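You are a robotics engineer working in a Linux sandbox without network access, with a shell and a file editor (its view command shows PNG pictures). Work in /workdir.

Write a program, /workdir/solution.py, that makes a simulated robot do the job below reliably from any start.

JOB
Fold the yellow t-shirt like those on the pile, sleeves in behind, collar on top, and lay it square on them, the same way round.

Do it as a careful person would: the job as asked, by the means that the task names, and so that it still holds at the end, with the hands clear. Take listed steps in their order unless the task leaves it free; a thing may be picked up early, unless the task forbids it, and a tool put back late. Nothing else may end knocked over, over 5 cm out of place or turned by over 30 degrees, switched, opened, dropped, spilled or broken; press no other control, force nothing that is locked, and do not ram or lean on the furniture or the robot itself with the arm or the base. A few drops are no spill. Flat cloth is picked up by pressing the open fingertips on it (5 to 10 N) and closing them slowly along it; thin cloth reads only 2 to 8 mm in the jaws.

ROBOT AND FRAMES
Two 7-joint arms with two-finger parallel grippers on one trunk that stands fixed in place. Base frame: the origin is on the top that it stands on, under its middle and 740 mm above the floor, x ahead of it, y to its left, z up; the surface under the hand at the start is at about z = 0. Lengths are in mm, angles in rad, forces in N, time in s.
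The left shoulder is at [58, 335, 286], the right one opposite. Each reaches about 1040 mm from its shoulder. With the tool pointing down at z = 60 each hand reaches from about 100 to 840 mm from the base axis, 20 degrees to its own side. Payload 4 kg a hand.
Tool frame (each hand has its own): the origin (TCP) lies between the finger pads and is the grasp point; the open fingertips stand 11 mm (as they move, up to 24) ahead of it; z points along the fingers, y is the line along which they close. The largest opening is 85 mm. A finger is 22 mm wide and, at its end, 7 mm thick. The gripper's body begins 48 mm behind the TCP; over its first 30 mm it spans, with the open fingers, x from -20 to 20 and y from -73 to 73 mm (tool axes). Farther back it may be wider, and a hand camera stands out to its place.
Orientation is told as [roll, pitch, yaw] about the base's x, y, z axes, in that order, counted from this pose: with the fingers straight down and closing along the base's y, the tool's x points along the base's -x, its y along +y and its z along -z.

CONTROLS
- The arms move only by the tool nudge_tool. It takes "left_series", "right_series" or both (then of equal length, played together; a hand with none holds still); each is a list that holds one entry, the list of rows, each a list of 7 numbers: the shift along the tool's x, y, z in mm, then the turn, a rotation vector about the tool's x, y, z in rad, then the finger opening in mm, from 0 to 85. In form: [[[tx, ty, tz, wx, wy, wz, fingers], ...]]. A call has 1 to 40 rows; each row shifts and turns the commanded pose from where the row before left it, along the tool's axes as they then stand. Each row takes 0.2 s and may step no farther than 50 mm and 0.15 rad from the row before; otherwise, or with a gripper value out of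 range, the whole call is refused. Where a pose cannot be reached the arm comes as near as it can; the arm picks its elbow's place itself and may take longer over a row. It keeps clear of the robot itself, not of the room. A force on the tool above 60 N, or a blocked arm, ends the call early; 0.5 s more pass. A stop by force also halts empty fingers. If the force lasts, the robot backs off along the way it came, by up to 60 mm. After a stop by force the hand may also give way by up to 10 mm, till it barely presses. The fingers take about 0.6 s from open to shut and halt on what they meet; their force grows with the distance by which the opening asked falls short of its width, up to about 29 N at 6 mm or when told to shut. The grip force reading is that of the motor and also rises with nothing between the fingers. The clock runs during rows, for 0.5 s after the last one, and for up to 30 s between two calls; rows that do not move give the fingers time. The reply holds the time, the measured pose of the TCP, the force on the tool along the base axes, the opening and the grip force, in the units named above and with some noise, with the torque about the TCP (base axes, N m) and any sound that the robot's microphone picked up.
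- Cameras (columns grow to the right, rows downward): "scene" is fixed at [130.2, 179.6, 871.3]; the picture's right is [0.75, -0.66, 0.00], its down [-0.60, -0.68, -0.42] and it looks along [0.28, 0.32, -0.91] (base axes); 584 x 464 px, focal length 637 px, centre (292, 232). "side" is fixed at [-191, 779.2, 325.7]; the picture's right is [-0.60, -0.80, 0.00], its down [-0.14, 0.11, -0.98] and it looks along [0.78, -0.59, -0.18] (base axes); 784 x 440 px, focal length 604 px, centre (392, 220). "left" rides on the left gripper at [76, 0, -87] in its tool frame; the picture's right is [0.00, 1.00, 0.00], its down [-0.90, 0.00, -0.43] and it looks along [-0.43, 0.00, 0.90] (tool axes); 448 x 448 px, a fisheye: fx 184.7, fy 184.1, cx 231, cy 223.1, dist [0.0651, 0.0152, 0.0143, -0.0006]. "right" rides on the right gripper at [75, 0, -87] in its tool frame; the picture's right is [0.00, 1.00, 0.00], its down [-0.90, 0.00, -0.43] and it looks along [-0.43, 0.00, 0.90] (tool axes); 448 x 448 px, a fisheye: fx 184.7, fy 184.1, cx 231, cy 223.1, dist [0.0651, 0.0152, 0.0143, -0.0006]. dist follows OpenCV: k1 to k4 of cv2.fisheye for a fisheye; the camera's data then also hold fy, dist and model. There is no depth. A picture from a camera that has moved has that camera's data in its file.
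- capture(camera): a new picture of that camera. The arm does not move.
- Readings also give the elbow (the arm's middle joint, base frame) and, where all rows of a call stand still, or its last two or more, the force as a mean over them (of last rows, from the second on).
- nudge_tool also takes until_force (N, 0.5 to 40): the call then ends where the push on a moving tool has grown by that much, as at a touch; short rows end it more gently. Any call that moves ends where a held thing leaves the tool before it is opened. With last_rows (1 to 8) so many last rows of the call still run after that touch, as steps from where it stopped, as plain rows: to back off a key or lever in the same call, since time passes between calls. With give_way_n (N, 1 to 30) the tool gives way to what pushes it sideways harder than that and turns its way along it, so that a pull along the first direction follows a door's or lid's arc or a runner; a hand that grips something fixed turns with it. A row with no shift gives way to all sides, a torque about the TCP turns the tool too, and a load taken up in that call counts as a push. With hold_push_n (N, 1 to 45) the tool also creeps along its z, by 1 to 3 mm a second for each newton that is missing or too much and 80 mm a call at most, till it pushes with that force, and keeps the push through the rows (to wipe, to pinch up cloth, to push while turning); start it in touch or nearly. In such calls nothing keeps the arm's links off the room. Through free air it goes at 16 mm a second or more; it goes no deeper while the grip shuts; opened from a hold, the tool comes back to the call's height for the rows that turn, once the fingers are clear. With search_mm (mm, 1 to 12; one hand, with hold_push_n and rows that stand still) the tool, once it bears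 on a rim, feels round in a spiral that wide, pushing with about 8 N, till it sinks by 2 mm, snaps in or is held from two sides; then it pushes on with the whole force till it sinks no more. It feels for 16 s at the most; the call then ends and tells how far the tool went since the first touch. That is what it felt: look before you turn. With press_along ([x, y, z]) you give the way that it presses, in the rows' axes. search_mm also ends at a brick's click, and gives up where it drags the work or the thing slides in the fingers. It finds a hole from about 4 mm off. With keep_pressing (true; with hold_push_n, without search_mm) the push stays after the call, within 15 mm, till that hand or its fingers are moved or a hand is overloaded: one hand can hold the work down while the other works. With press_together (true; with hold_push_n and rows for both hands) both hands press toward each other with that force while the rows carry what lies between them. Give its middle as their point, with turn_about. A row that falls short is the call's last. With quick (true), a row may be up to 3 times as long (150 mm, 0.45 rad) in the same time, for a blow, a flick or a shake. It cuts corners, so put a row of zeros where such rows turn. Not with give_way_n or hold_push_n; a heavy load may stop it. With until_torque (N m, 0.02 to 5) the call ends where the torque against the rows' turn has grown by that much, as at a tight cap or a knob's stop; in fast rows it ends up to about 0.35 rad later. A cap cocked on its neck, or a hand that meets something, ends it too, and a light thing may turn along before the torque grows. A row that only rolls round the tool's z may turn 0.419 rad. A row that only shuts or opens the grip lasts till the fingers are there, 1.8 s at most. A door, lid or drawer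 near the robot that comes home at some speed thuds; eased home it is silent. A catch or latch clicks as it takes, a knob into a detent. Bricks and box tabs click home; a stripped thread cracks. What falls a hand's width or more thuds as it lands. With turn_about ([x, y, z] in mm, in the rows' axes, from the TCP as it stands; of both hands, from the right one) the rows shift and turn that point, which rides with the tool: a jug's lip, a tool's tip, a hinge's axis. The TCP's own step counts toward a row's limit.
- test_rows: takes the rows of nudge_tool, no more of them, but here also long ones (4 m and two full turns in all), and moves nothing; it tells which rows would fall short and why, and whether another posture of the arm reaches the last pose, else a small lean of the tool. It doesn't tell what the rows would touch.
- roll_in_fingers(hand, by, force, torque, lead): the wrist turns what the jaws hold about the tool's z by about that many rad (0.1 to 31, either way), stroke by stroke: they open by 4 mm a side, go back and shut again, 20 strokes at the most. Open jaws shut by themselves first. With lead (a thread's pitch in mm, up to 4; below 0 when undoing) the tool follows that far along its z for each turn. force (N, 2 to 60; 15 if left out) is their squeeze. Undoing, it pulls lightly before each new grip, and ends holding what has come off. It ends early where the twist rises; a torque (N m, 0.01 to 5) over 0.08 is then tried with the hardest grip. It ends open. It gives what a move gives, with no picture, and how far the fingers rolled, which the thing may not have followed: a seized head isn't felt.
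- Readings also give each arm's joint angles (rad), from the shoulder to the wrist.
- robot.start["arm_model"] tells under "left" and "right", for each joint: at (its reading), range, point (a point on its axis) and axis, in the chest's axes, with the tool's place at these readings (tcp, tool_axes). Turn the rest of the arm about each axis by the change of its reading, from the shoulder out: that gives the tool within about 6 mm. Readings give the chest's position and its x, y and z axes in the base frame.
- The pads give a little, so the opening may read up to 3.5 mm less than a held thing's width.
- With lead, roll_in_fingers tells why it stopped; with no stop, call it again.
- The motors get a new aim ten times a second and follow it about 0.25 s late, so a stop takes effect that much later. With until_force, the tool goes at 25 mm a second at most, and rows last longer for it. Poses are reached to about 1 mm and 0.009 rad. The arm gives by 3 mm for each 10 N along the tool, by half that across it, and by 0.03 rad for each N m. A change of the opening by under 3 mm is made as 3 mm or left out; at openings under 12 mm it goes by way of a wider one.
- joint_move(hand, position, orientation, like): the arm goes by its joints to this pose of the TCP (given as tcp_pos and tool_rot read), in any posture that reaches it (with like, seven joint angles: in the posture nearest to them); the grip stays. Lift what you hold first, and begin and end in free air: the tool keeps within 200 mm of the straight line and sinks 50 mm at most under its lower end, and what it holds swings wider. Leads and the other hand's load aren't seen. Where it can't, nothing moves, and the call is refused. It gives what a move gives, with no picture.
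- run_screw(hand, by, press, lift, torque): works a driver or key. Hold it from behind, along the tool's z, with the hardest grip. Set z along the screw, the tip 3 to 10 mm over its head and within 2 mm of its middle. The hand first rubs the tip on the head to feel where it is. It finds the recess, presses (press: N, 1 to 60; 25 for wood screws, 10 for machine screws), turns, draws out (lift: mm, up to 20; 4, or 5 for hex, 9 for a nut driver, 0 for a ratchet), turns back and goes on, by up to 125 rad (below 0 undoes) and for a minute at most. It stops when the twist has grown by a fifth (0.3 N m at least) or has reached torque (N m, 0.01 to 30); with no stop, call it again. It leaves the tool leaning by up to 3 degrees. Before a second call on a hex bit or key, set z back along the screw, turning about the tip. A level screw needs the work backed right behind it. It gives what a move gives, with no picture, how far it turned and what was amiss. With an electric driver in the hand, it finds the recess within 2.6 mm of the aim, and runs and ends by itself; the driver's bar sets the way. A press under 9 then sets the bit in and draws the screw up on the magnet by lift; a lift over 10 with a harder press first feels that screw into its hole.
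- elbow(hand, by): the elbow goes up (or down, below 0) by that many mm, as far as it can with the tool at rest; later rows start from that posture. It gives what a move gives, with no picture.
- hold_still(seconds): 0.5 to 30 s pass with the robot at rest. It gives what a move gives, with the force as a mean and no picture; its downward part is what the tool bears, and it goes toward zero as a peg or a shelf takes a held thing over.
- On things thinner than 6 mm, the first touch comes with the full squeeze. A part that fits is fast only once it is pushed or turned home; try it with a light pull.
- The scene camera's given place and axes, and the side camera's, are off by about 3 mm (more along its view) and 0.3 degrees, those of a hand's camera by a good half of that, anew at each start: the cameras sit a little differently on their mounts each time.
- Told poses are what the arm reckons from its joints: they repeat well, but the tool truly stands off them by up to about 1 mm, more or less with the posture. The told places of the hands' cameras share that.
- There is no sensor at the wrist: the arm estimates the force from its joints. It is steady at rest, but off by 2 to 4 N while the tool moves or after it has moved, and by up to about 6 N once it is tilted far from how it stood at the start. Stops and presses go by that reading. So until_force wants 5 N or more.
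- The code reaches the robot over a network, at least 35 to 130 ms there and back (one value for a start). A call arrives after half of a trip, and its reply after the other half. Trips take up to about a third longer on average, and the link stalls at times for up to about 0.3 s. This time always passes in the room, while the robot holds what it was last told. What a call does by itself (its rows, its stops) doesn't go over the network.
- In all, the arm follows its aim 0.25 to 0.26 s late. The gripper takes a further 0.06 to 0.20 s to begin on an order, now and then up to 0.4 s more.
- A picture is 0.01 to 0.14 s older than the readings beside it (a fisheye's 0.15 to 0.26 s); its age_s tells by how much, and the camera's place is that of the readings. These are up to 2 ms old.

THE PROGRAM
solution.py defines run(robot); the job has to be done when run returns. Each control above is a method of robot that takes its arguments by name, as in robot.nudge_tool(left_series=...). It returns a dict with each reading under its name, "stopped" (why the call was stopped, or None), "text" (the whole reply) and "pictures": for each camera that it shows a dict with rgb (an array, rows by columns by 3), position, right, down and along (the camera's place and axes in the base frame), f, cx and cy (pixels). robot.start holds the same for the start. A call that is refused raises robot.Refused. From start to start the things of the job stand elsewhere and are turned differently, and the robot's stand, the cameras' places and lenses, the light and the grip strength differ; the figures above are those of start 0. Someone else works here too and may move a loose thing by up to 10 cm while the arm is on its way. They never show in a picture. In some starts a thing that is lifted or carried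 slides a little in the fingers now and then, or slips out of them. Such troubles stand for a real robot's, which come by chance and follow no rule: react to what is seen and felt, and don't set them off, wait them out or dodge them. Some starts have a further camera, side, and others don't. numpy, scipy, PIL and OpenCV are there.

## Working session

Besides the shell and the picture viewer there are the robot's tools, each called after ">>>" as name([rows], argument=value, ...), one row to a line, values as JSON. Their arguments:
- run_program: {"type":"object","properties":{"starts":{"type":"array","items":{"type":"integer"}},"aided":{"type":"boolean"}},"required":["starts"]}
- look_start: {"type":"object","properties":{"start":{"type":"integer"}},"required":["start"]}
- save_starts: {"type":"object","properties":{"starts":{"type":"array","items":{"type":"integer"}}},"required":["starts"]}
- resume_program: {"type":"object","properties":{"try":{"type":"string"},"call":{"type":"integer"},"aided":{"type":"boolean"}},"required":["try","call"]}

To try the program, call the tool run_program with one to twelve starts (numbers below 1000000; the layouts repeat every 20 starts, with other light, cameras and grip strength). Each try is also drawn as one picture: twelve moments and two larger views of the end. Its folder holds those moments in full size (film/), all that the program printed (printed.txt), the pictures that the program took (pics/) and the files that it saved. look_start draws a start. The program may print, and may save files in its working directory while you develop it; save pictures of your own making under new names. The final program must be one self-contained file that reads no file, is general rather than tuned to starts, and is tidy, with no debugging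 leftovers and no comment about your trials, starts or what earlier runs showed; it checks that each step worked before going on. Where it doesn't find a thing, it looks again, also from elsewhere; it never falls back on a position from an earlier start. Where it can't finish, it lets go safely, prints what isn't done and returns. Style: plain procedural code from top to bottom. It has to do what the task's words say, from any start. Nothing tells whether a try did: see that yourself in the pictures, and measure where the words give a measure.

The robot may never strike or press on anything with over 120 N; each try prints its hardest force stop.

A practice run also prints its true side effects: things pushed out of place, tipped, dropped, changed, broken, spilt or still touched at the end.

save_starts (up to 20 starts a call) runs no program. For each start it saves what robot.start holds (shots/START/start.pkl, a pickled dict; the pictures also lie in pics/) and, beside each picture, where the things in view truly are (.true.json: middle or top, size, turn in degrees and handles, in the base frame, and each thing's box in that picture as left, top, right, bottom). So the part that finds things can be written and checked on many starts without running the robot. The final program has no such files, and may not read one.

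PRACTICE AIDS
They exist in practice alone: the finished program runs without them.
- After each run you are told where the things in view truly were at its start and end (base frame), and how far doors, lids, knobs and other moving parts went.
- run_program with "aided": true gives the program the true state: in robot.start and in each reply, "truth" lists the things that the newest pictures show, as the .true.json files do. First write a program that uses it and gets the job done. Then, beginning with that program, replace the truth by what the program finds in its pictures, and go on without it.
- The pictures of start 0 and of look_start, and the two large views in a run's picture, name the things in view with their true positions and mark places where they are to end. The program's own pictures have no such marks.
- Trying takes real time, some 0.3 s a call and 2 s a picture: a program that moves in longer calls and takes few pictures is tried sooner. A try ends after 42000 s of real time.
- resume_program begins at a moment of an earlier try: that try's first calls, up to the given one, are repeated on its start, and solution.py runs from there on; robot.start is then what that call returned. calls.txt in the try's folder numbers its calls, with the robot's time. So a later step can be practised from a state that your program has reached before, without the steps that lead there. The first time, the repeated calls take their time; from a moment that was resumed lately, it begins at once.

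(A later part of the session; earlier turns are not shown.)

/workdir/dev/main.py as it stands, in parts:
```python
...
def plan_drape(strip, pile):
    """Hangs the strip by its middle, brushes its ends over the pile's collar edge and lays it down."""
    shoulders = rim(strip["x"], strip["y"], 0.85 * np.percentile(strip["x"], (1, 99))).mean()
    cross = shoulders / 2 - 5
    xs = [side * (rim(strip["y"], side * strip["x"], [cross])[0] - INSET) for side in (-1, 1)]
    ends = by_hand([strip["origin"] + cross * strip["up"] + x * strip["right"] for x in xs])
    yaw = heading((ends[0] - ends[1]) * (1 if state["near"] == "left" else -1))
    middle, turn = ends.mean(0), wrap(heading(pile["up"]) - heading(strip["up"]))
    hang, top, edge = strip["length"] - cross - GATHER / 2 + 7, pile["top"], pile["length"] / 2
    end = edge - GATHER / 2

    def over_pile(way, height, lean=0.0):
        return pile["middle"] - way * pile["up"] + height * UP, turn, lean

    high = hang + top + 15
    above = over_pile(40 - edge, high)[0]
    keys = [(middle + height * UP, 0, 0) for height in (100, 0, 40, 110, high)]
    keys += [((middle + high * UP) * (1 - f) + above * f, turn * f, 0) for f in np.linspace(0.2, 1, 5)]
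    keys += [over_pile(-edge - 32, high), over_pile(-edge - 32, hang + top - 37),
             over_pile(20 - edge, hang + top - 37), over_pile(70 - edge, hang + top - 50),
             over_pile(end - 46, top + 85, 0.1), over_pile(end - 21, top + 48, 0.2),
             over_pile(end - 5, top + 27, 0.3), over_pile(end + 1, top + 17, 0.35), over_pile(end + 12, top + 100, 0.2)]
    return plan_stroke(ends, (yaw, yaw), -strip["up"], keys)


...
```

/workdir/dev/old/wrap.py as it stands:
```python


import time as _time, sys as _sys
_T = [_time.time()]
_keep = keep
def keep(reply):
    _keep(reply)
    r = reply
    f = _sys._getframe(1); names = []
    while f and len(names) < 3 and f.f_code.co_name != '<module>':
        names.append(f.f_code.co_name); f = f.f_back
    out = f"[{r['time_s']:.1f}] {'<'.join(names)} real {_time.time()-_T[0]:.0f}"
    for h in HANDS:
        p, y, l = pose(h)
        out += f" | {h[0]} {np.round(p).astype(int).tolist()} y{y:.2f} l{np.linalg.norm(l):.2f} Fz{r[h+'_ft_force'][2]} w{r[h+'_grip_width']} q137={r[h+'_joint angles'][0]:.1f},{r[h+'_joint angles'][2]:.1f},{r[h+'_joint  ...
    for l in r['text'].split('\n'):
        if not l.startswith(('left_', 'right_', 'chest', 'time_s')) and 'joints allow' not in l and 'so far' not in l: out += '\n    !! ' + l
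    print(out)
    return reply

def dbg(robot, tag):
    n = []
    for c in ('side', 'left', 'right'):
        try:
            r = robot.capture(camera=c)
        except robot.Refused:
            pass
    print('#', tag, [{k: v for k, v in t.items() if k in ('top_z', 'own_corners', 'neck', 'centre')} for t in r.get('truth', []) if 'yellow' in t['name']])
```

View /workdir/pics/f.png

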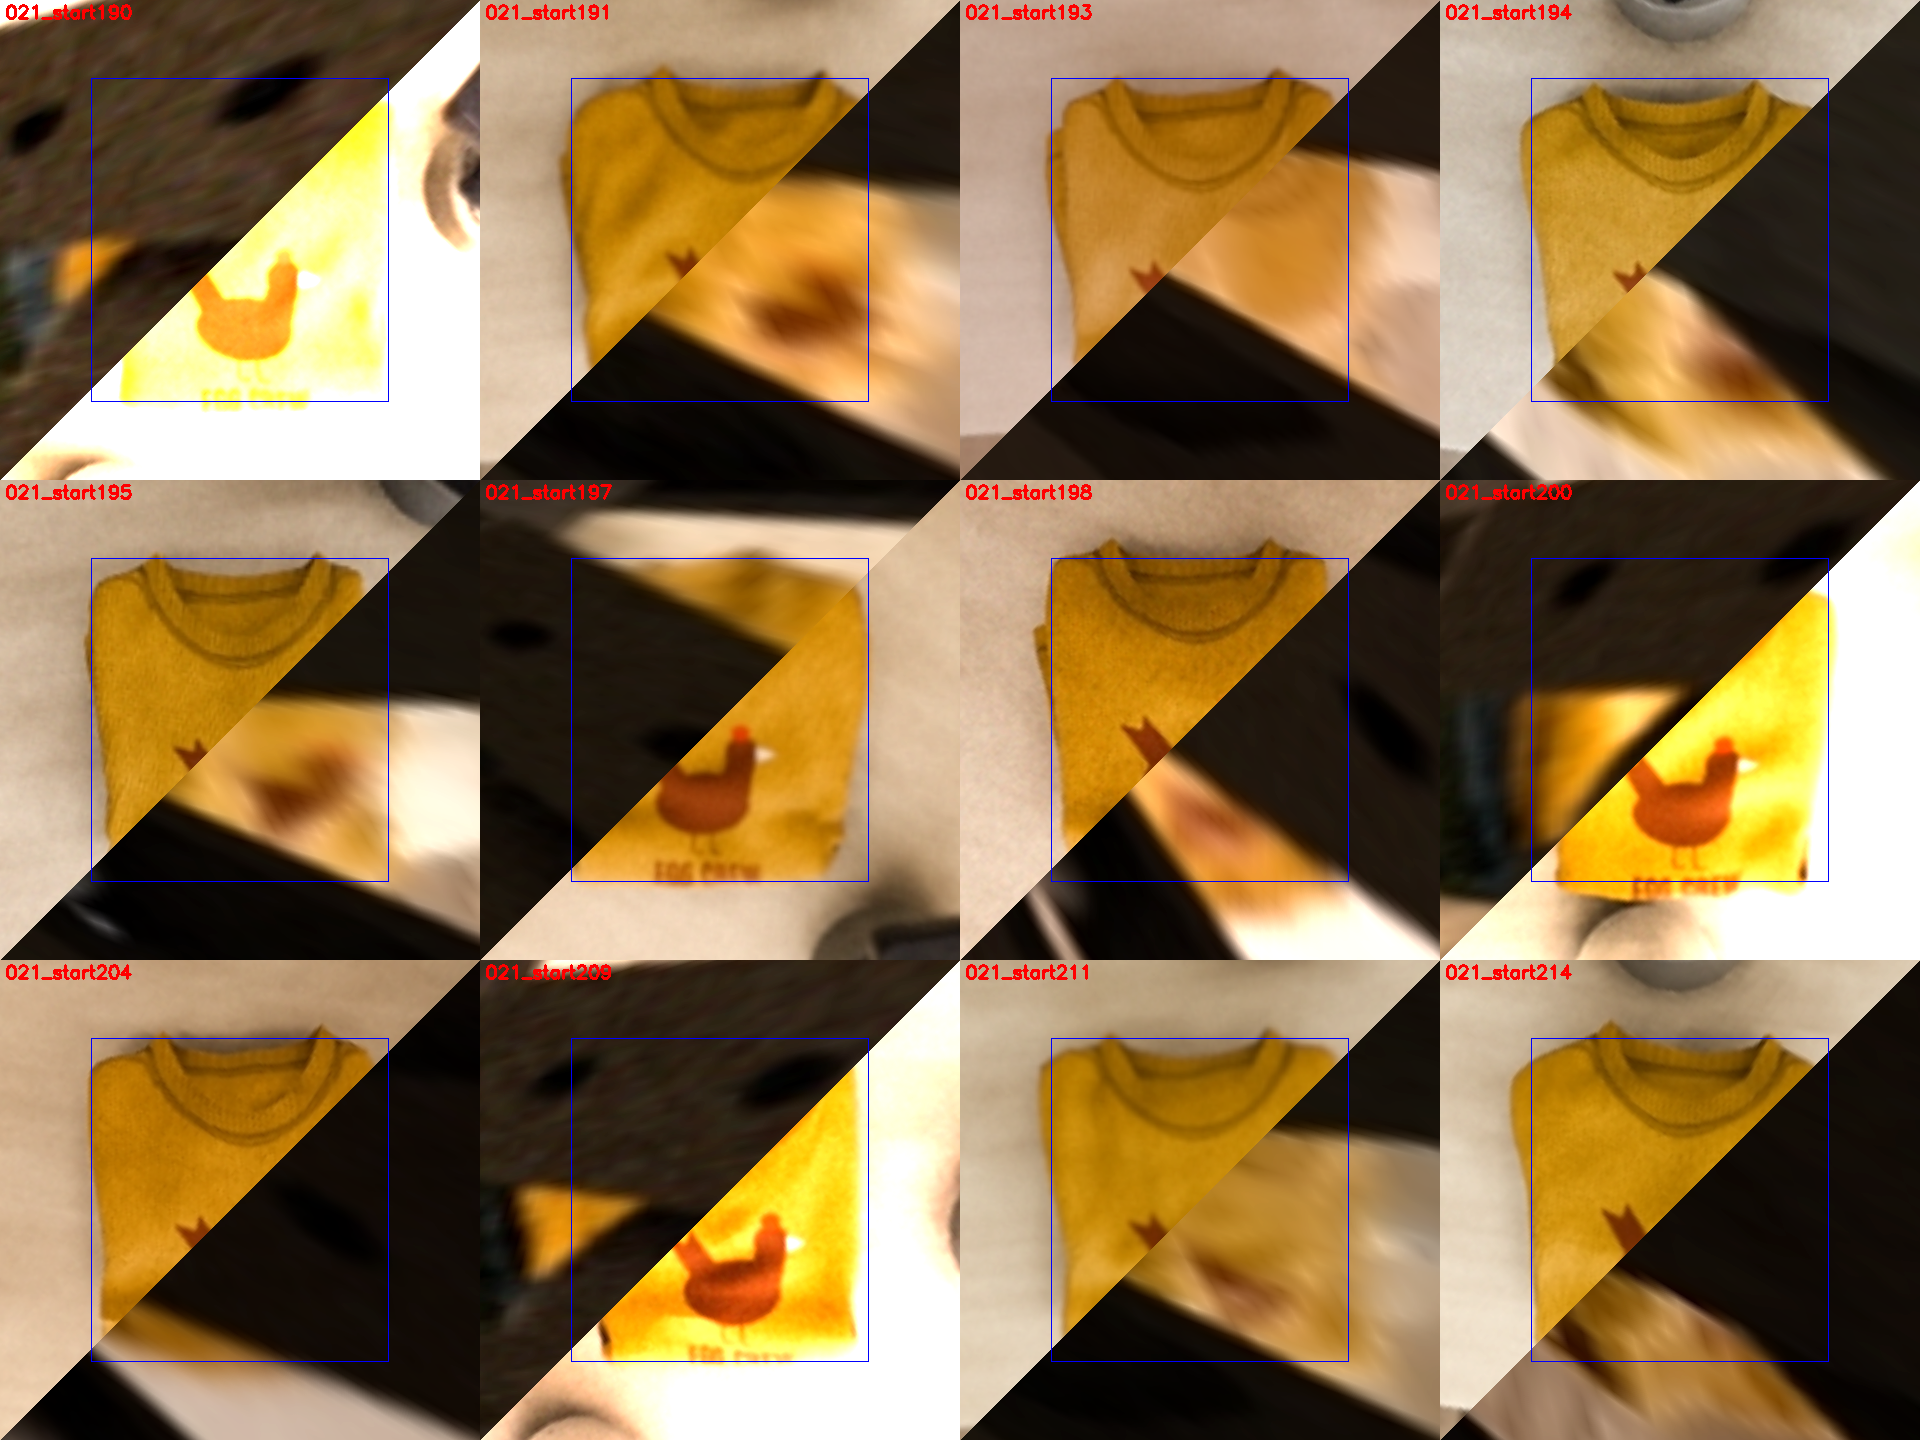

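```bash
cd /workdir; grep -n -- '-3:\|-5:' dev/true_outline.py; sed -n 1,14p dev/true_outline.py
```

```text
13:    fs=sorted(glob.glob(f'/workdir/runs/{run}/pics/*_[lr]*.png'))[-5:-2] if run[:3]=='015' or run[:3]>='020' else sorted(glob.glob(f'/workdir/runs/{run}/pics/*_[lr]*.png'))[-3:]
import sys, glob, json, os, re, cv2, numpy as np
sys.path.insert(0,'/workdir/dev')
from vis import loadpic, truth, ortho
import main as b
# usage: true_outline.py out run... : outline from the views above two opposite corners, in the true pile's frame
def pile_of(n):
    p=truth(n%20).get('folded blue t-shirt')
    if p is None: return np.array([111,145,0.]), np.radians(143+90)
    return b.flat(p['centre']), np.radians(p['yaw']+90)
ims=[]
for run in sys.argv[2:]:
    n=int(run.split('start')[1]); c,a=pile_of(n); up=b.toward(a); r=np.cross(up,b.UP)
    fs=sorted(glob.glob(f'/workdir/runs/{run}/pics/*_[lr]*.png'))[-5:-2] if run[:3]=='015' or run[:3]>='020' else sorted(glob.glob(f'/workdir/runs/{run}/pics/*_[lr]*.png'))[-3:]
    K=0.55; N=480; px=lambda x,y:(int(N/2+x/K),int(N/2-y/K))
```

```bash
cd /workdir; grep -v '^T' runs/021_start190/log.txt | sed -n 8,26p | cut -c1-210; echo; grep -v '^T' runs/021_start193/log.txt | grep -B8 -A8 'has_moved True' | cut -c1-210
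```

```text
[9.1] move<look_over<look_at_pile real 17 | l [425, 532, 251] y-3.14 l0.00 Fz0.0 w85.2 q137=-0.1,0.6,-2.4 | r [101, 54, 220] y1.46 l0.00 Fz0.5 w85.2 q137=1.7,0.3,0.1
[10.2] look_over<look_at_pile<do_job real 18 | l [425, 532, 252] y-3.14 l0.00 Fz-0.1 w85.2 q137=-0.1,0.6,-2.4 | r [101, 54, 220] y1.46 l0.00 Fz0.6 w85.2 q137=1.7,0.3,0.1
# look_at_pile middle [104. 131.] dir -141.3 size 166 178 top 39
[12.5] move<park<look_at_shirt real 21 | l [425, 532, 252] y-3.14 l0.00 Fz0.1 w85.2 q137=-0.1,0.6,-2.4 | r [344, -50, 200] y0.77 l0.01 Fz2.3 w85.2 q137=1.2,0.6,0.2
[15.0] settle<park<look_at_shirt real 24 | l [425, 532, 251] y-3.14 l0.00 Fz-0.1 w85.2 q137=-0.1,0.6,-2.4 | r [344, -50, 200] y0.78 l0.00 Fz0.4 w85.2 q137=0.8,-0.0,0.0
[20.2] move<look_over<look_at_shirt real 28 | l [319, 366, 289] y0.14 l0.00 Fz-1.2 w85.2 q137=0.1,0.2,-0.0 | r [345, -50, 200] y0.78 l0.00 Fz0.3 w85.2 q137=0.8,-0.0,0.0
[21.3] look_over<look_at_shirt<do_job real 29 | l [320, 366, 288] y0.14 l0.00 Fz-1.4 w85.2 q137=0.1,0.2,-0.0 | r [345, -50, 200] y0.78 l0.00 Fz0.3 w85.2 q137=0.8,-0.0,0.0
# look_at_shirt origin [318. 534.] up -62.6 len 348 L [131. 132. 152.] R [132. 132. 148.] max 212 210
# choose_shift [ 32. -80.   0.]
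[24.9] move<slide<fold_sides real 46 | l [429, 297, -6] y-1.19 l0.00 Fz-1.6 w85.2 q137=0.1,-0.0,1.1 | r [345, -50, 200] y0.78 l0.00 Fz0.3 w85.2 q137=0.8,-0.0,0.0
[28.1] slide<fold_sides<do_job real 129 | l [461, 219, -12] y-1.19 l0.00 Fz8.3 w87.1 q137=0.3,0.0,0.9 | r [344, -50, 200] y0.78 l0.00 Fz0.3 w85.2 q137=0.8,-0.0,0.0
[29.1] move<slide<fold_sides real 146 | l [461, 218, 64] y-1.19 l0.00 Fz-1.1 w85.2 q137=0.3,-0.0,0.9 | r [345, -50, 200] y0.78 l0.00 Fz0.3 w85.2 q137=0.8,-0.0,0.0
    !! [29] stopped in row 2 (left hand): the held thing left the tool; the commanded pose is now the measured one
[31.7] move<look_over<look_at_shirt real 148 | l [354, 305, 290] y-0.08 l0.00 Fz-2.8 w85.2 q137=0.3,0.2,0.0 | r [344, -50, 200] y0.78 l0.00 Fz0.2 w85.2 q137=0.8,-0.0,0.0
[32.8] look_over<look_at_shirt<fold_sides real 149 | l [354, 305, 289] y-0.09 l0.00 Fz-2.8 w85.2 q137=0.3,0.2,0.0 | r [345, -50, 200] y0.78 l0.00 Fz0.2 w85.2 q137=0.8,-0.0,0.0
# look_at_shirt origin [343. 452.] up -61.6 len 349 L [135. 131. 152.] R [127. 126. 139.] max 210 204
# choose_shift None
[39.7] move<take_hold<fold_sides real 161 | l [293, 412, 100] y-1.08 l0.16 Fz-1.4 w35.5 q137=0.1,0.3,1.1 | r [344, -50, 200] y0.78 l0.00 Fz0.3 w85.2 q137=0.8,-0.0,0.0
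[42.4] move<take_hold<fold_sides real 163 | l [293, 411, 101] y-1.08 l0.16 Fz-1.5 w35.5 q137=0.1,0.3,1.1 | r [438, 144, 100] y2.07 l0.05 Fz0.5 w36.5 q137=0.7,-0.3,1.0

[107.2] move<park<do_job real 859 | l [340, 44, 200] y-0.80 l0.00 Fz-0.3 w85.1 q137=1.2,0.5,0.2 | r [339, -617, 200] y-0.80 l0.00 Fz-0.2 w85.1 q137=-0.5,0.4,0.1
[108.9] move<look_over<look_at_pile real 860 | l [208, 120, 215] y-0.95 l0.00 Fz0.9 w85.1 q137=1.3,0.3,-0.0 | r [339, -616, 200] y-0.80 l0.00 Fz0.2 w85.1 q137=-0.5,0.4,0.1
[110.0] look_over<look_at_pile<do_job real 861 | l [209, 120, 215] y-0.95 l0.00 Fz0.7 w85.1 q137=1.3,0.3,-0.0 | r [339, -616, 200] y-0.80 l0.01 Fz0.2 w85.1 q137=-0.5,0.4,0.1
# look_at_pile middle [252.  58.] dir -227.6 size 165 178 top 34
[122.8] move<park<take_hold real 881 | l [338, 43, 200] y-0.80 l0.00 Fz0.2 w85.1 q137=1.2,0.5,0.2 | r [339, -616, 200] y-0.80 l0.00 Fz0.2 w85.1 q137=-0.5,0.4,0.1
[126.1] move<take_hold<lay_on_pile real 884 | l [338, 43, 200] y-0.80 l0.00 Fz0.2 w85.1 q137=1.2,0.5,0.2 | r [464, -291, 101] y-0.51 l0.43 Fz-1.4 w78.5 q137=-0.0,0.1,-0.3
[129.1] move<take_hold<lay_on_pile real 886 | l [401, -253, 100] y-0.51 l0.30 Fz1.2 w78.5 q137=1.4,0.5,-0.4 | r [464, -291, 101] y-0.51 l0.43 Fz-1.4 w78.5 q137=-0.0,0.1,-0.3
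[130.8] move<take_hold<lay_on_pile real 888 | l [399, -255, 50] y-0.50 l0.30 Fz1.2 w78.5 q137=1.4,0.5,-0.4 | r [464, -289, 50] y-0.50 l0.42 Fz-0.7 w78.5 q137=-0.0,0.1,-0.3
# has_moved True
[133.6] move<let_go<take_hold real 892 | l [401, -254, 99] y-0.51 l0.30 Fz0.7 w27.7 q137=1.4,0.5,-0.4 | r [464, -289, 100] y-0.51 l0.42 Fz-2.2 w28.4 q137=0.0,0.1,-0.3
# take_hold (False, [27.7, 28.4])
[136.7] move<park<look_at_shirt real 894 | l [338, 44, 200] y-0.79 l0.00 Fz1.7 w84.8 q137=1.2,0.5,0.2 | r [464, -289, 99] y-0.51 l0.42 Fz-2.2 w28.4 q137=0.0,0.1,-0.3
[139.1] move<look_over<look_at_shirt real 896 | l [338, 44, 200] y-0.79 l0.00 Fz1.5 w84.8 q137=1.2,0.5,0.2 | r [356, -288, 290] y0.14 l0.01 Fz-1.4 w85.1 q137=0.1,-0.0,-0.0
[140.1] look_over<look_at_shirt<lay_on_pile real 897 | l [338, 44, 200] y-0.79 l0.00 Fz1.5 w84.8 q137=1.2,0.5,0.2 | r [356, -288, 289] y0.14 l0.01 Fz-1.3 w85.1 q137=0.1,-0.0,-0.0
# look_at_shirt origin [ 516. -128.] up -119.1 len 350 L [64. 65. 71.] R [72. 73. 70.] max 72 73
[153.1] move<take_hold<lay_on_pile real 918 | l [338, 44, 200] y-0.79 l0.00 Fz1.4 w84.8 q137=1.2,0.5,0.2 | r [464, -288, 100] y-0.51 l0.42 Fz-0.2 w78.5 q137=0.0,0.1,-0.3
[156.1] move<take_hold<lay_on_pile real 920 | l [399, -254, 100] y-0.51 l0.30 Fz-0.1 w77.9 q137=1.4,0.5,-0.4 | r [464, -288, 100] y-0.51 l0.42 Fz-0.7 w78.5 q137=0.0,0.1,-0.3
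```

```bash
cd /workdir; sed -i "s/or run\[:3\]>='020' else/or run[:3]=='020' else/" dev/true_outline.py; R=$(ls runs | grep ^021_); python dev/true_outline.py f.png $R | cut -c1-130; grep '# look_at_shirt' runs/021_start193/log.txt | cut -c1-120
```

```text
start190  L [64 75 73 81 82] R [83 82 80 82 82] | L+0 R+2 T+3 B+5 165x186 
start191  L [70 76 83 91 86] R [70 73 82 84 87] | L+11 R+5 T+11 B-6 179x183 
start193  L [66 77 82 89 89] R [65 65 70 72 74] | L+8 R-7 T+7 B-6 164x179 
start194  L [67 73 81 86 88] R [73 75 80 84 83] | L+7 R+3 T+2 B+2 173x182 
start195  L [71 76 80 86 84] R [67 67 69 70 68] | L+6 R-11 T+5 B+3 158x186 
start197  L [81 86 91 94 87] R [68 72 77 80 77] | L+13 R-2 T+5 B+1 174x183 
start198  L [72 80 85 91 86] R [61 64 67 71 72] | L+13 R-9 T+15 B-9 167x184 
start200  L [67 69 73 77 75] R [74 74 78 84 85] | L-4 R+4 T-2 B+7 163x183 
start204  L [75 78 81 85 85] R [67 72 76 79 78] | L+4 R-2 T+8 B-5 165x180 
start209  L [68 75 81 85 76] R [77 75 76 79 74] | L+5 R-3 T+1 B+1 165x180 
start211  L [72 78 82 87 88] R [68 69 73 76 76] | L+7 R-5 T+6 B-3 165x180 
start214  L [77 80 85 91 95] R [66 69 73 74 78] | L+13 R-3 T+12 B+1 173x191 
# look_at_shirt origin [ 592. -153.] up -137.9 len 349 L [131. 132. 156.] R [134. 135. 155.] max 212 213
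# look_at_shirt origin [ 599. -182.] up -137.8 len 348 L [132. 133. 152.] R [133. 133. 152.] max 213 212
# look_at_shirt origin [ 490. -116.] up -118.3 len 349 L [131. 134. 154.] R [60. 60. 61.] max 212 62
# look_at_shirt origin [ 515. -128.] up -119.1 len 350 L [65. 66. 73.] R [72. 71. 69.] max 74 72
# look_at_shirt origin [ 516. -128.] up -119.1 len 350 L [64. 65. 71.] R [72. 73. 70.] max 72 73
```

View /workdir/pics/f.png

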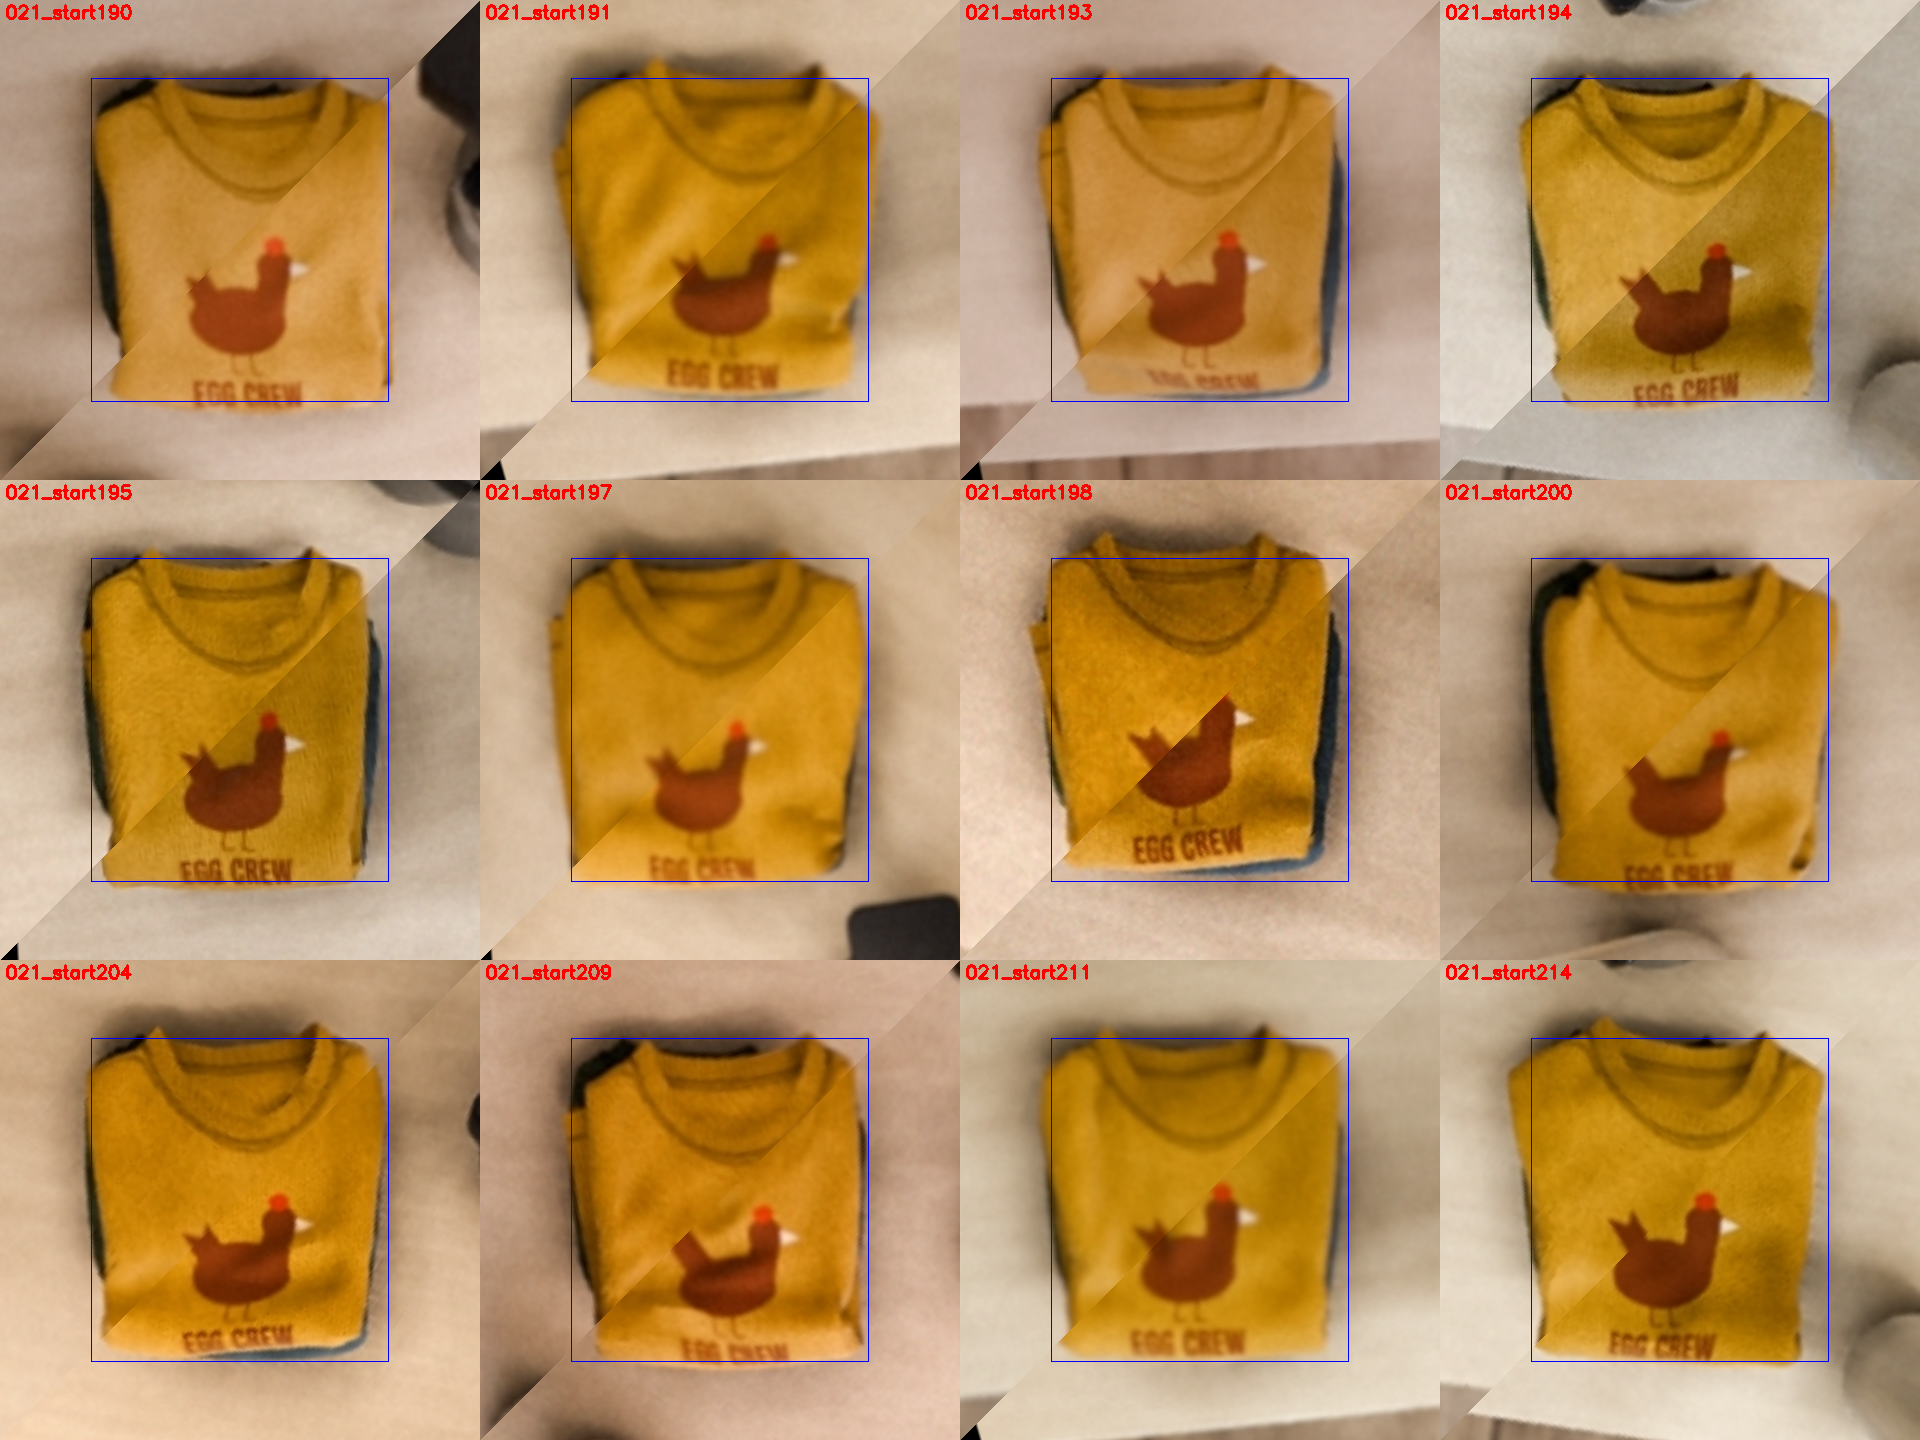

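```bash
cd /workdir; cp dev/main.py dev/old/main_021.py; sed -i 's/^    end = edge - GATHER \/ 2$/    end = edge - GATHER \/ 2 + 3/' dev/main.py; grep -n 'end = edge' dev/main.py; sed -i "s/^_TESTS = .*/_TESTS = {**{n: 'INSET=26' for n in (201, 203, 205, 207, 212, 231)}, **{n: 'GATHER=84 INSET=29' for n in (202, 206, 208, 216, 219, 234)}}/" dev/wrap.py; cat dev/main.py dev/wrap.py > solution.py; tail -1 solution.py
```

```text
594:    end = edge - GATHER / 2 + 3
_TESTS = {**{n: 'INSET=26' for n in (201, 203, 205, 207, 212, 231)}, **{n: 'GATHER=84 INSET=29' for n in (202, 206, 208, 216, 219, 234)}}
```

>>> run_program(starts=[201,203,205,207,212,231,202,206,208,216,219,234], aided=false)

```text
start 201: the program ran to its end; ended at 177 s after 111 calls; force stops 0; side effects: none; picture: runs/022_start201/film.png
truly, at the start (base frame, mm): yellow t-shirt middle [390.0, 419.0, 2.0], its own corners (two of the hem, then the upper outer ends) [[319.0, 634.0, 2.0], [164.0, 414.0, 4.0], [342.0, 198.0, 3.0], [582.0, 540.0, 3.0]], the middle of its top edge [522.0, 327.0, 2.0], 100% lying open; folded blue t-shirt middle [155.0, 129.0, 30.0], turned -116.0 degrees; folded green t-shirt middle [168.0, 133.0, 10.0], turned -119.0 degrees
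truly, at the end (base frame, mm): yellow t-shirt middle [144.0, 127.0, 53.0], its own corners (two of the hem, then the upper outer ends) [[222.0, 145.0, 48.0], [199.0, 76.0, 47.0], [189.0, 118.0, 45.0], [155.0, 79.0, 54.0]], the middle of its top edge [226.0, 79.0, 42.0], 29% lying open; folded blue t-shirt middle [155.0, 129.0, 30.0], turned -116.0 degrees; folded green t-shirt middle [168.0, 133.0, 10.0], turned -119.0 degrees
The t-shirt lies folded on the pile; its edges are within 7 mm of the pile's.

start 203: the program ran to its end; ended at 166 s after 110 calls; force stops 0; side effects: none; picture: runs/022_start203/film.png
truly, at the start (base frame, mm): yellow t-shirt middle [495.0, -416.0, 2.0], its own corners (two of the hem, then the upper outer ends) [[717.0, -375.0, 2.0], [521.0, -191.0, 4.0], [282.0, -338.0, 3.0], [588.0, -623.0, 3.0]], the middle of its top edge [385.0, -534.0, 2.0], 100% lying open; folded blue t-shirt middle [269.0, -84.0, 30.0], turned 113.0 degrees; folded green t-shirt middle [261.0, -86.0, 10.0], turned 110.0 degrees
truly, at the end (base frame, mm): yellow t-shirt middle [275.0, -81.0, 52.0], its own corners (two of the hem, then the upper outer ends) [[226.0, -138.0, 50.0], [200.0, -74.0, 50.0], [231.0, -132.0, 51.0], [226.0, -74.0, 60.0]], the middle of its top edge [193.0, -120.0, 42.0], 30% lying open; folded blue t-shirt middle [269.0, -84.0, 30.0], turned 113.0 degrees; folded green t-shirt middle [261.0, -86.0, 10.0], turned 110.0 degrees
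The t-shirt lies folded on the pile; its edges are within 6 mm of the pile's.

start 205: the program ran to its end; ended at 172 s after 110 calls; force stops 0; side effects: none; picture: runs/022_start205/film.png
truly, at the start (base frame, mm): yellow t-shirt middle [468.0, 392.0, 2.0], its own corners (two of the hem, then the upper outer ends) [[424.0, 614.0, 2.0], [243.0, 415.0, 4.0], [392.0, 179.0, 3.0], [674.0, 488.0, 3.0]], the middle of its top edge [587.0, 284.0, 2.0], 100% lying open; folded blue t-shirt middle [211.0, 119.0, 30.0], turned -168.0 degrees; folded green t-shirt middle [217.0, 114.0, 10.0], turned -171.0 degrees
truly, at the end (base frame, mm): yellow t-shirt middle [209.0, 125.0, 54.0], its own corners (two of the hem, then the upper outer ends) [[270.0, 60.0, 53.0], [199.0, 52.0, 50.0], [230.0, 85.0, 47.0], [174.0, 91.0, 58.0]], the middle of its top edge [229.0, 35.0, 42.0], 28% lying open; folded blue t-shirt middle [211.0, 119.0, 30.0], turned -168.0 degrees; folded green t-shirt middle [217.0, 114.0, 10.0], turned -171.0 degrees
The t-shirt lies folded on the pile; its edges are within 8 mm of the pile's.

start 207: the program ran to its end; ended at 167 s after 109 calls; force stops 0; side effects: none; picture: runs/022_start207/film.png
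truly, at the start (base frame, mm): yellow t-shirt middle [390.0, 462.0, 2.0], its own corners (two of the hem, then the upper outer ends) [[324.0, 679.0, 2.0], [164.0, 463.0, 4.0], [335.0, 242.0, 3.0], [585.0, 578.0, 3.0]], the middle of its top edge [519.0, 366.0, 2.0], 100% lying open; folded blue t-shirt middle [137.0, 107.0, 30.0], turned -136.0 degrees; folded green t-shirt middle [144.0, 102.0, 10.0], turned -138.0 degrees
truly, at the end (base frame, mm): yellow t-shirt middle [128.0, 114.0, 53.0], its own corners (two of the hem, then the upper outer ends) [[214.0, 103.0, 52.0], [156.0, 40.0, 50.0], [167.0, 86.0, 53.0], [156.0, 74.0, 59.0]], the middle of its top edge [185.0, 43.0, 42.0], 31% lying open; folded blue t-shirt middle [137.0, 107.0, 30.0], turned -136.0 degrees; folded green t-shirt middle [144.0, 102.0, 10.0], turned -138.0 degrees
The t-shirt lies folded on the pile; its edges are within 7 mm of the pile's.

start 212: the program ran to its end; ended at 165 s after 108 calls; force stops 0; side effects: none; picture: runs/022_start212/film.png
truly, at the start (base frame, mm): yellow t-shirt middle [405.0, 433.0, 2.0], its own corners (two of the hem, then the upper outer ends) [[412.0, 659.0, 2.0], [191.0, 505.0, 4.0], [283.0, 241.0, 3.0], [627.0, 480.0, 3.0]], the middle of its top edge [497.0, 300.0, 2.0], 100% lying open; folded blue t-shirt middle [180.0, 107.0, 30.0], turned -166.0 degrees; folded green t-shirt middle [185.0, 101.0, 10.0], turned -169.0 degrees
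truly, at the end (base frame, mm): yellow t-shirt middle [174.0, 118.0, 54.0], its own corners (two of the hem, then the upper outer ends) [[226.0, 59.0, 57.0], [171.0, 43.0, 50.0], [192.0, 74.0, 50.0], [148.0, 79.0, 54.0]], the middle of its top edge [201.0, 35.0, 42.0], 28% lying open; folded blue t-shirt middle [180.0, 107.0, 30.0], turned -166.0 degrees; folded green t-shirt middle [185.0, 101.0, 10.0], turned -169.0 degrees
The t-shirt lies folded on the pile; its edges are within 10 mm of the pile's.

start 231: the program ran to its end; ended at 178 s after 110 calls; force stops 0; side effects: none; picture: runs/022_start231/film.png
truly, at the start (base frame, mm): yellow t-shirt middle [372.0, -218.0, 2.0], its own corners (two of the hem, then the upper outer ends) [[588.0, -149.0, 2.0], [369.0, 8.0, 4.0], [151.0, -167.0, 3.0], [490.0, -412.0, 3.0]], the middle of its top edge [278.0, -349.0, 2.0], 100% lying open
truly, at the end (base frame, mm): yellow t-shirt middle [203.0, 97.0, 54.0], its own corners (two of the hem, then the upper outer ends) [[168.0, 28.0, 51.0], [133.0, 71.0, 47.0], [174.0, 56.0, 47.0], [157.0, 108.0, 55.0]], the middle of its top edge [133.0, 38.0, 42.0], 27% lying open; folded blue t-shirt middle [199.0, 93.0, 30.0], turned 129.0 degrees; folded green t-shirt middle [191.0, 90.0, 10.0], turned 126.0 degrees
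The t-shirt lies folded on the pile; its edges are within 7 mm of the pile's.

start 202: the program ran to its end; ended at 176 s after 111 calls; force stops 0; side effects: none; picture: runs/022_start202/film.png
truly, at the start (base frame, mm): yellow t-shirt middle [367.0, 437.0, 2.0], its own corners (two of the hem, then the upper outer ends) [[364.0, 663.0, 2.0], [150.0, 501.0, 4.0], [254.0, 241.0, 3.0], [587.0, 493.0, 3.0]], the middle of its top edge [464.0, 309.0, 2.0], 100% lying open; folded blue t-shirt middle [160.0, 120.0, 30.0], turned -112.0 degrees; folded green t-shirt middle [172.0, 124.0, 10.0], turned -114.0 degrees
truly, at the end (base frame, mm): yellow t-shirt middle [152.0, 129.0, 53.0], its own corners (two of the hem, then the upper outer ends) [[227.0, 152.0, 47.0], [203.0, 85.0, 50.0], [213.0, 138.0, 47.0], [174.0, 90.0, 59.0]], the middle of its top edge [241.0, 104.0, 42.0], 30% lying open; folded blue t-shirt middle [160.0, 120.0, 30.0], turned -112.0 degrees; folded green t-shirt middle [172.0, 124.0, 10.0], turned -114.0 degrees
The t-shirt lies folded on the pile; its edges are within 12 mm of the pile's.

start 206: the program ran to its end; ended at 160 s after 103 calls; force stops 0; side effects: none; picture: runs/022_start206/film.png
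truly, at the start (base frame, mm): yellow t-shirt middle [471.0, -297.0, 2.0], its own corners (two of the hem, then the upper outer ends) [[693.0, -252.0, 2.0], [493.0, -72.0, 4.0], [257.0, -222.0, 3.0], [567.0, -502.0, 3.0]], the middle of its top edge [363.0, -417.0, 2.0], 100% lying open; folded blue t-shirt middle [242.0, -6.0, 30.0], turned 112.0 degrees; folded green t-shirt middle [233.0, -9.0, 10.0], turned 110.0 degrees
truly, at the end (base frame, mm): yellow t-shirt middle [246.0, 0.0, 55.0], its own corners (two of the hem, then the upper outer ends) [[190.0, -65.0, 52.0], [172.0, -12.0, 60.0], [223.0, -54.0, 55.0], [206.0, 14.0, 64.0]], the middle of its top edge [162.0, -27.0, 50.0], 29% lying open; folded blue t-shirt middle [242.0, -6.0, 30.0], turned 113.0 degrees; folded green t-shirt middle [233.0, -9.0, 10.0], turned 110.0 degrees
The t-shirt lies folded on the pile; its edges are within 4 mm of the pile's.

start 208: the program ran to its end; ended at 172 s after 109 calls; force stops 0; side effects: none; picture: runs/022_start208/film.png
truly, at the start (base frame, mm): yellow t-shirt middle [480.0, 410.0, 2.0], its own corners (two of the hem, then the upper outer ends) [[472.0, 636.0, 2.0], [262.0, 469.0, 4.0], [371.0, 211.0, 3.0], [698.0, 472.0, 3.0]], the middle of its top edge [580.0, 284.0, 2.0], 100% lying open; folded blue t-shirt middle [178.0, 178.0, 30.0], turned -167.0 degrees; folded green t-shirt middle [184.0, 172.0, 10.0], turned -169.0 degrees
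truly, at the end (base frame, mm): yellow t-shirt middle [172.0, 186.0, 52.0], its own corners (two of the hem, then the upper outer ends) [[255.0, 121.0, 48.0], [154.0, 106.0, 48.0], [222.0, 167.0, 49.0], [145.0, 148.0, 54.0]], the middle of its top edge [189.0, 97.0, 42.0], 29% lying open; folded blue t-shirt middle [178.0, 178.0, 30.0], turned -167.0 degrees; folded green t-shirt middle [184.0, 172.0, 10.0], turned -169.0 degrees
The t-shirt lies folded on the pile; its edges are within 1 mm of the pile's.

start 216: the program ran to its end; ended at 183 s after 111 calls; force stops 0; side effects: none; picture: runs/022_start216/film.png
truly, at the start (base frame, mm): yellow t-shirt middle [353.0, 476.0, 2.0], its own corners (two of the hem, then the upper outer ends) [[313.0, 699.0, 2.0], [128.0, 503.0, 4.0], [273.0, 264.0, 3.0], [560.0, 568.0, 3.0]], the middle of its top edge [470.0, 366.0, 2.0], 100% lying open; folded blue t-shirt middle [141.0, 123.0, 30.0], turned -116.0 degrees; folded green t-shirt middle [154.0, 127.0, 10.0], turned -119.0 degrees
truly, at the end (base frame, mm): yellow t-shirt middle [130.0, 131.0, 53.0], its own corners (two of the hem, then the upper outer ends) [[202.0, 138.0, 47.0], [181.0, 67.0, 50.0], [179.0, 116.0, 46.0], [152.0, 82.0, 63.0]], the middle of its top edge [212.0, 93.0, 42.0], 28% lying open; folded blue t-shirt middle [141.0, 123.0, 30.0], turned -116.0 degrees; folded green t-shirt middle [154.0, 127.0, 10.0], turned -119.0 degrees
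The t-shirt lies folded on the pile; its edges are within 7 mm of the pile's.

start 219: the program ran to its end; ended at 178 s after 110 calls; force stops 0; side effects: none; picture: runs/022_start219/film.png
truly, at the start (base frame, mm): yellow t-shirt middle [432.0, 446.0, 2.0], its own corners (two of the hem, then the upper outer ends) [[391.0, 669.0, 2.0], [207.0, 473.0, 4.0], [353.0, 234.0, 3.0], [639.0, 539.0, 3.0]], the middle of its top edge [549.0, 336.0, 2.0], 100% lying open; folded blue t-shirt middle [199.0, 165.0, 30.0], turned -119.0 degrees; folded green t-shirt middle [213.0, 168.0, 10.0], turned -122.0 degrees
truly, at the end (base frame, mm): yellow t-shirt middle [186.0, 173.0, 52.0], its own corners (two of the hem, then the upper outer ends) [[267.0, 198.0, 46.0], [235.0, 99.0, 46.0], [232.0, 204.0, 50.0], [193.0, 118.0, 55.0]], the middle of its top edge [268.0, 121.0, 42.0], 30% lying open; folded blue t-shirt middle [199.0, 165.0, 30.0], turned -119.0 degrees; folded green t-shirt middle [213.0, 168.0, 10.0], turned -122.0 degrees
The t-shirt lies folded on the pile; its edges are within 7 mm of the pile's.

start 234: the program ran to its end; ended at 181 s after 109 calls; force stops 0; side effects: none; picture: runs/022_start234/film.png
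truly, at the start (base frame, mm): yellow t-shirt middle [303.0, -176.0, 2.0], its own corners (two of the hem, then the upper outer ends) [[529.0, -178.0, 2.0], [371.0, 40.0, 4.0], [109.0, -58.0, 3.0], [354.0, -397.0, 3.0]], the middle of its top edge [172.0, -270.0, 2.0], 100% lying open
truly, at the end (base frame, mm): yellow t-shirt middle [116.0, 155.0, 54.0], its own corners (two of the hem, then the upper outer ends) [[106.0, 67.0, 48.0], [52.0, 114.0, 49.0], [117.0, 97.0, 50.0], [66.0, 166.0, 54.0]], the middle of its top edge [63.0, 86.0, 42.0], 28% lying open; folded blue t-shirt middle [111.0, 145.0, 30.0], turned 143.0 degrees; folded green t-shirt middle [111.0, 132.0, 10.0], turned 141.0 degrees
The t-shirt lies folded on the pile; its edges are within 6 mm of the pile's.
```

```bash
cd /workdir; python dev/true_outline.py f.png $(for n in 201 203 205 207 212 231 202 206 208 216 219 234; do echo 022_start$n; done) | cut -c1-130; grep '!!' runs/022_*/log.txt | cut -c1-170; grep -E '# (take_hold \(False|has_moved True|follow \(False)' runs/022_*/log.txt; python dev/t_neat.py | grep ^022 | cut -c1-60; for n in 201 203 205 207 212 231 202 206 208 216 219 234; do grep '# follow (True, 17' runs/022_start$n/log.txt | tr '\n' ' '; done
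```

```text
start201 INSET=26 L [61 71 76 82 72] R [80 82 85 86 85] | L+1 R+4 T+9 B-5 168x182 
start203 INSET=26 L [76 79 85 90 91] R [72 73 78 84 86] | L+10 R+4 T+6 B+0 177x184 
start205 INSET=26 L [68 72 73 77 81] R [73 73 73 76 75] | L-0 R-5 T+9 B-3 158x185 
start207 INSET=26 L [75 78 82 90 86] R [80 80 81 81 81] | L+9 R+0 T+1 B+5 172x184 
start212 INSET=26 L [69 70 76 81 81] R [78 73 72 73 72] | L-0 R-3 T-2 B+14 160x190 
start231 INSET=26 L [68 72 73 78 81] R [70 70 74 74 74] | L-1 R-6 T+7 B-5 156x180 
start202 GATHER=84 INSET=29 L [71 79 86 92 95] R [78 73 75 74 75] | L+14 R-4 T+6 B+1 173x185 
start206 GATHER=84 INSET=29 L [68 71 72 76 80] R [74 79 81 82 83] | L-2 R+2 T+3 B-3 163x178 
start208 GATHER=84 INSET=29 L [61 67 74 81 84] R [80 79 80 88 82] | L+3 R+6 T+5 B-3 172x180 
start216 GATHER=84 INSET=29 L [70 79 85 87 84] R [73 69 70 68 64] | L+6 R-8 T+3 B+2 161x183 
start219 GATHER=84 INSET=29 L [75 82 92 94 80] R [70 73 76 78 76] | L+13 R-3 T+6 B+3 173x188 
start234 GATHER=84 INSET=29 L [67 75 75 81 81] R [73 74 82 85 85] | L-0 R+4 T+2 B+2 167x182 
runs/022_start201/log.txt:    !! [173] right hand out of reach, approached as far as the arm can: row 6 (row 6: the arm would meet the robot's body; short by 6.0 mm and 0
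runs/022_start207/log.txt:    !! [166] right hand out of reach, approached as far as the arm can: row 1 (row 1: the arm would meet the robot's body; short by 39.0 mm and 
runs/022_start216/log.txt:    !! [179] right hand out of reach, approached as far as the arm can: row 6 (row 6: the arm would meet the robot's body; short by 19.0 mm and 
runs/022_start234/log.txt:    !! [177] left hand out of reach, approached as far as the arm can: row 4 (row 4: the arm would meet the robot's body; short by 20.0 mm and 0
022_start201 off   3 fill 0.87 notch 10 at 13 pile-like 0 [-
022_start202 off   2 fill 0.84 notch 8 at -19 pile-like 4 [1
022_start203 off   2 fill 0.86 notch 9 at -5 pile-like 0 [ 6
022_start205 off   1 fill 0.91 notch 11 at -1 pile-like 0 [-
022_start206 off   1 fill 0.88 notch 10 at 13 pile-like 0 [-
022_start207 off   1 fill 0.89 notch 10 at 9 pile-like 2 [7.
022_start208 off   1 fill 0.87 notch 11 at 9 pile-like 2 [-1
022_start212 off   1 fill 0.88 notch 10 at -11 pile-like 3 [
022_start216 off   2 fill 0.88 notch 11 at -1 pile-like 2 [ 
022_start219 off   0 fill 0.85 notch 8 at 9 pile-like None [
022_start231 off   1 fill 0.90 notch 10 at -1 pile-like 1 [-
022_start234 off   1 fill 0.87 notch 10 at 7 pile-like -1 [-
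# follow (True, 17, [8.0, 8.4]) # follow (True, 17, [8.4, 7.6]) # follow (True, 17, [7.6, 7.6]) # follow (True, 17, [7.2, 8.5]) # follow (True, 17, [6.8, 6.8]) # follow (True, 17, [7.7, 7.7]) # follow (True, 17, [8.4, 8.4]) # follow (True, 17, [8.3, 8.3]) # follow (True, 17, [7.6, 8.4]) # follow (True, 17, [8.1, 7.8]) # follow (True, 17, [8.4, 8.1]) # follow (True, 17, [8.1, 8.1]) 
```

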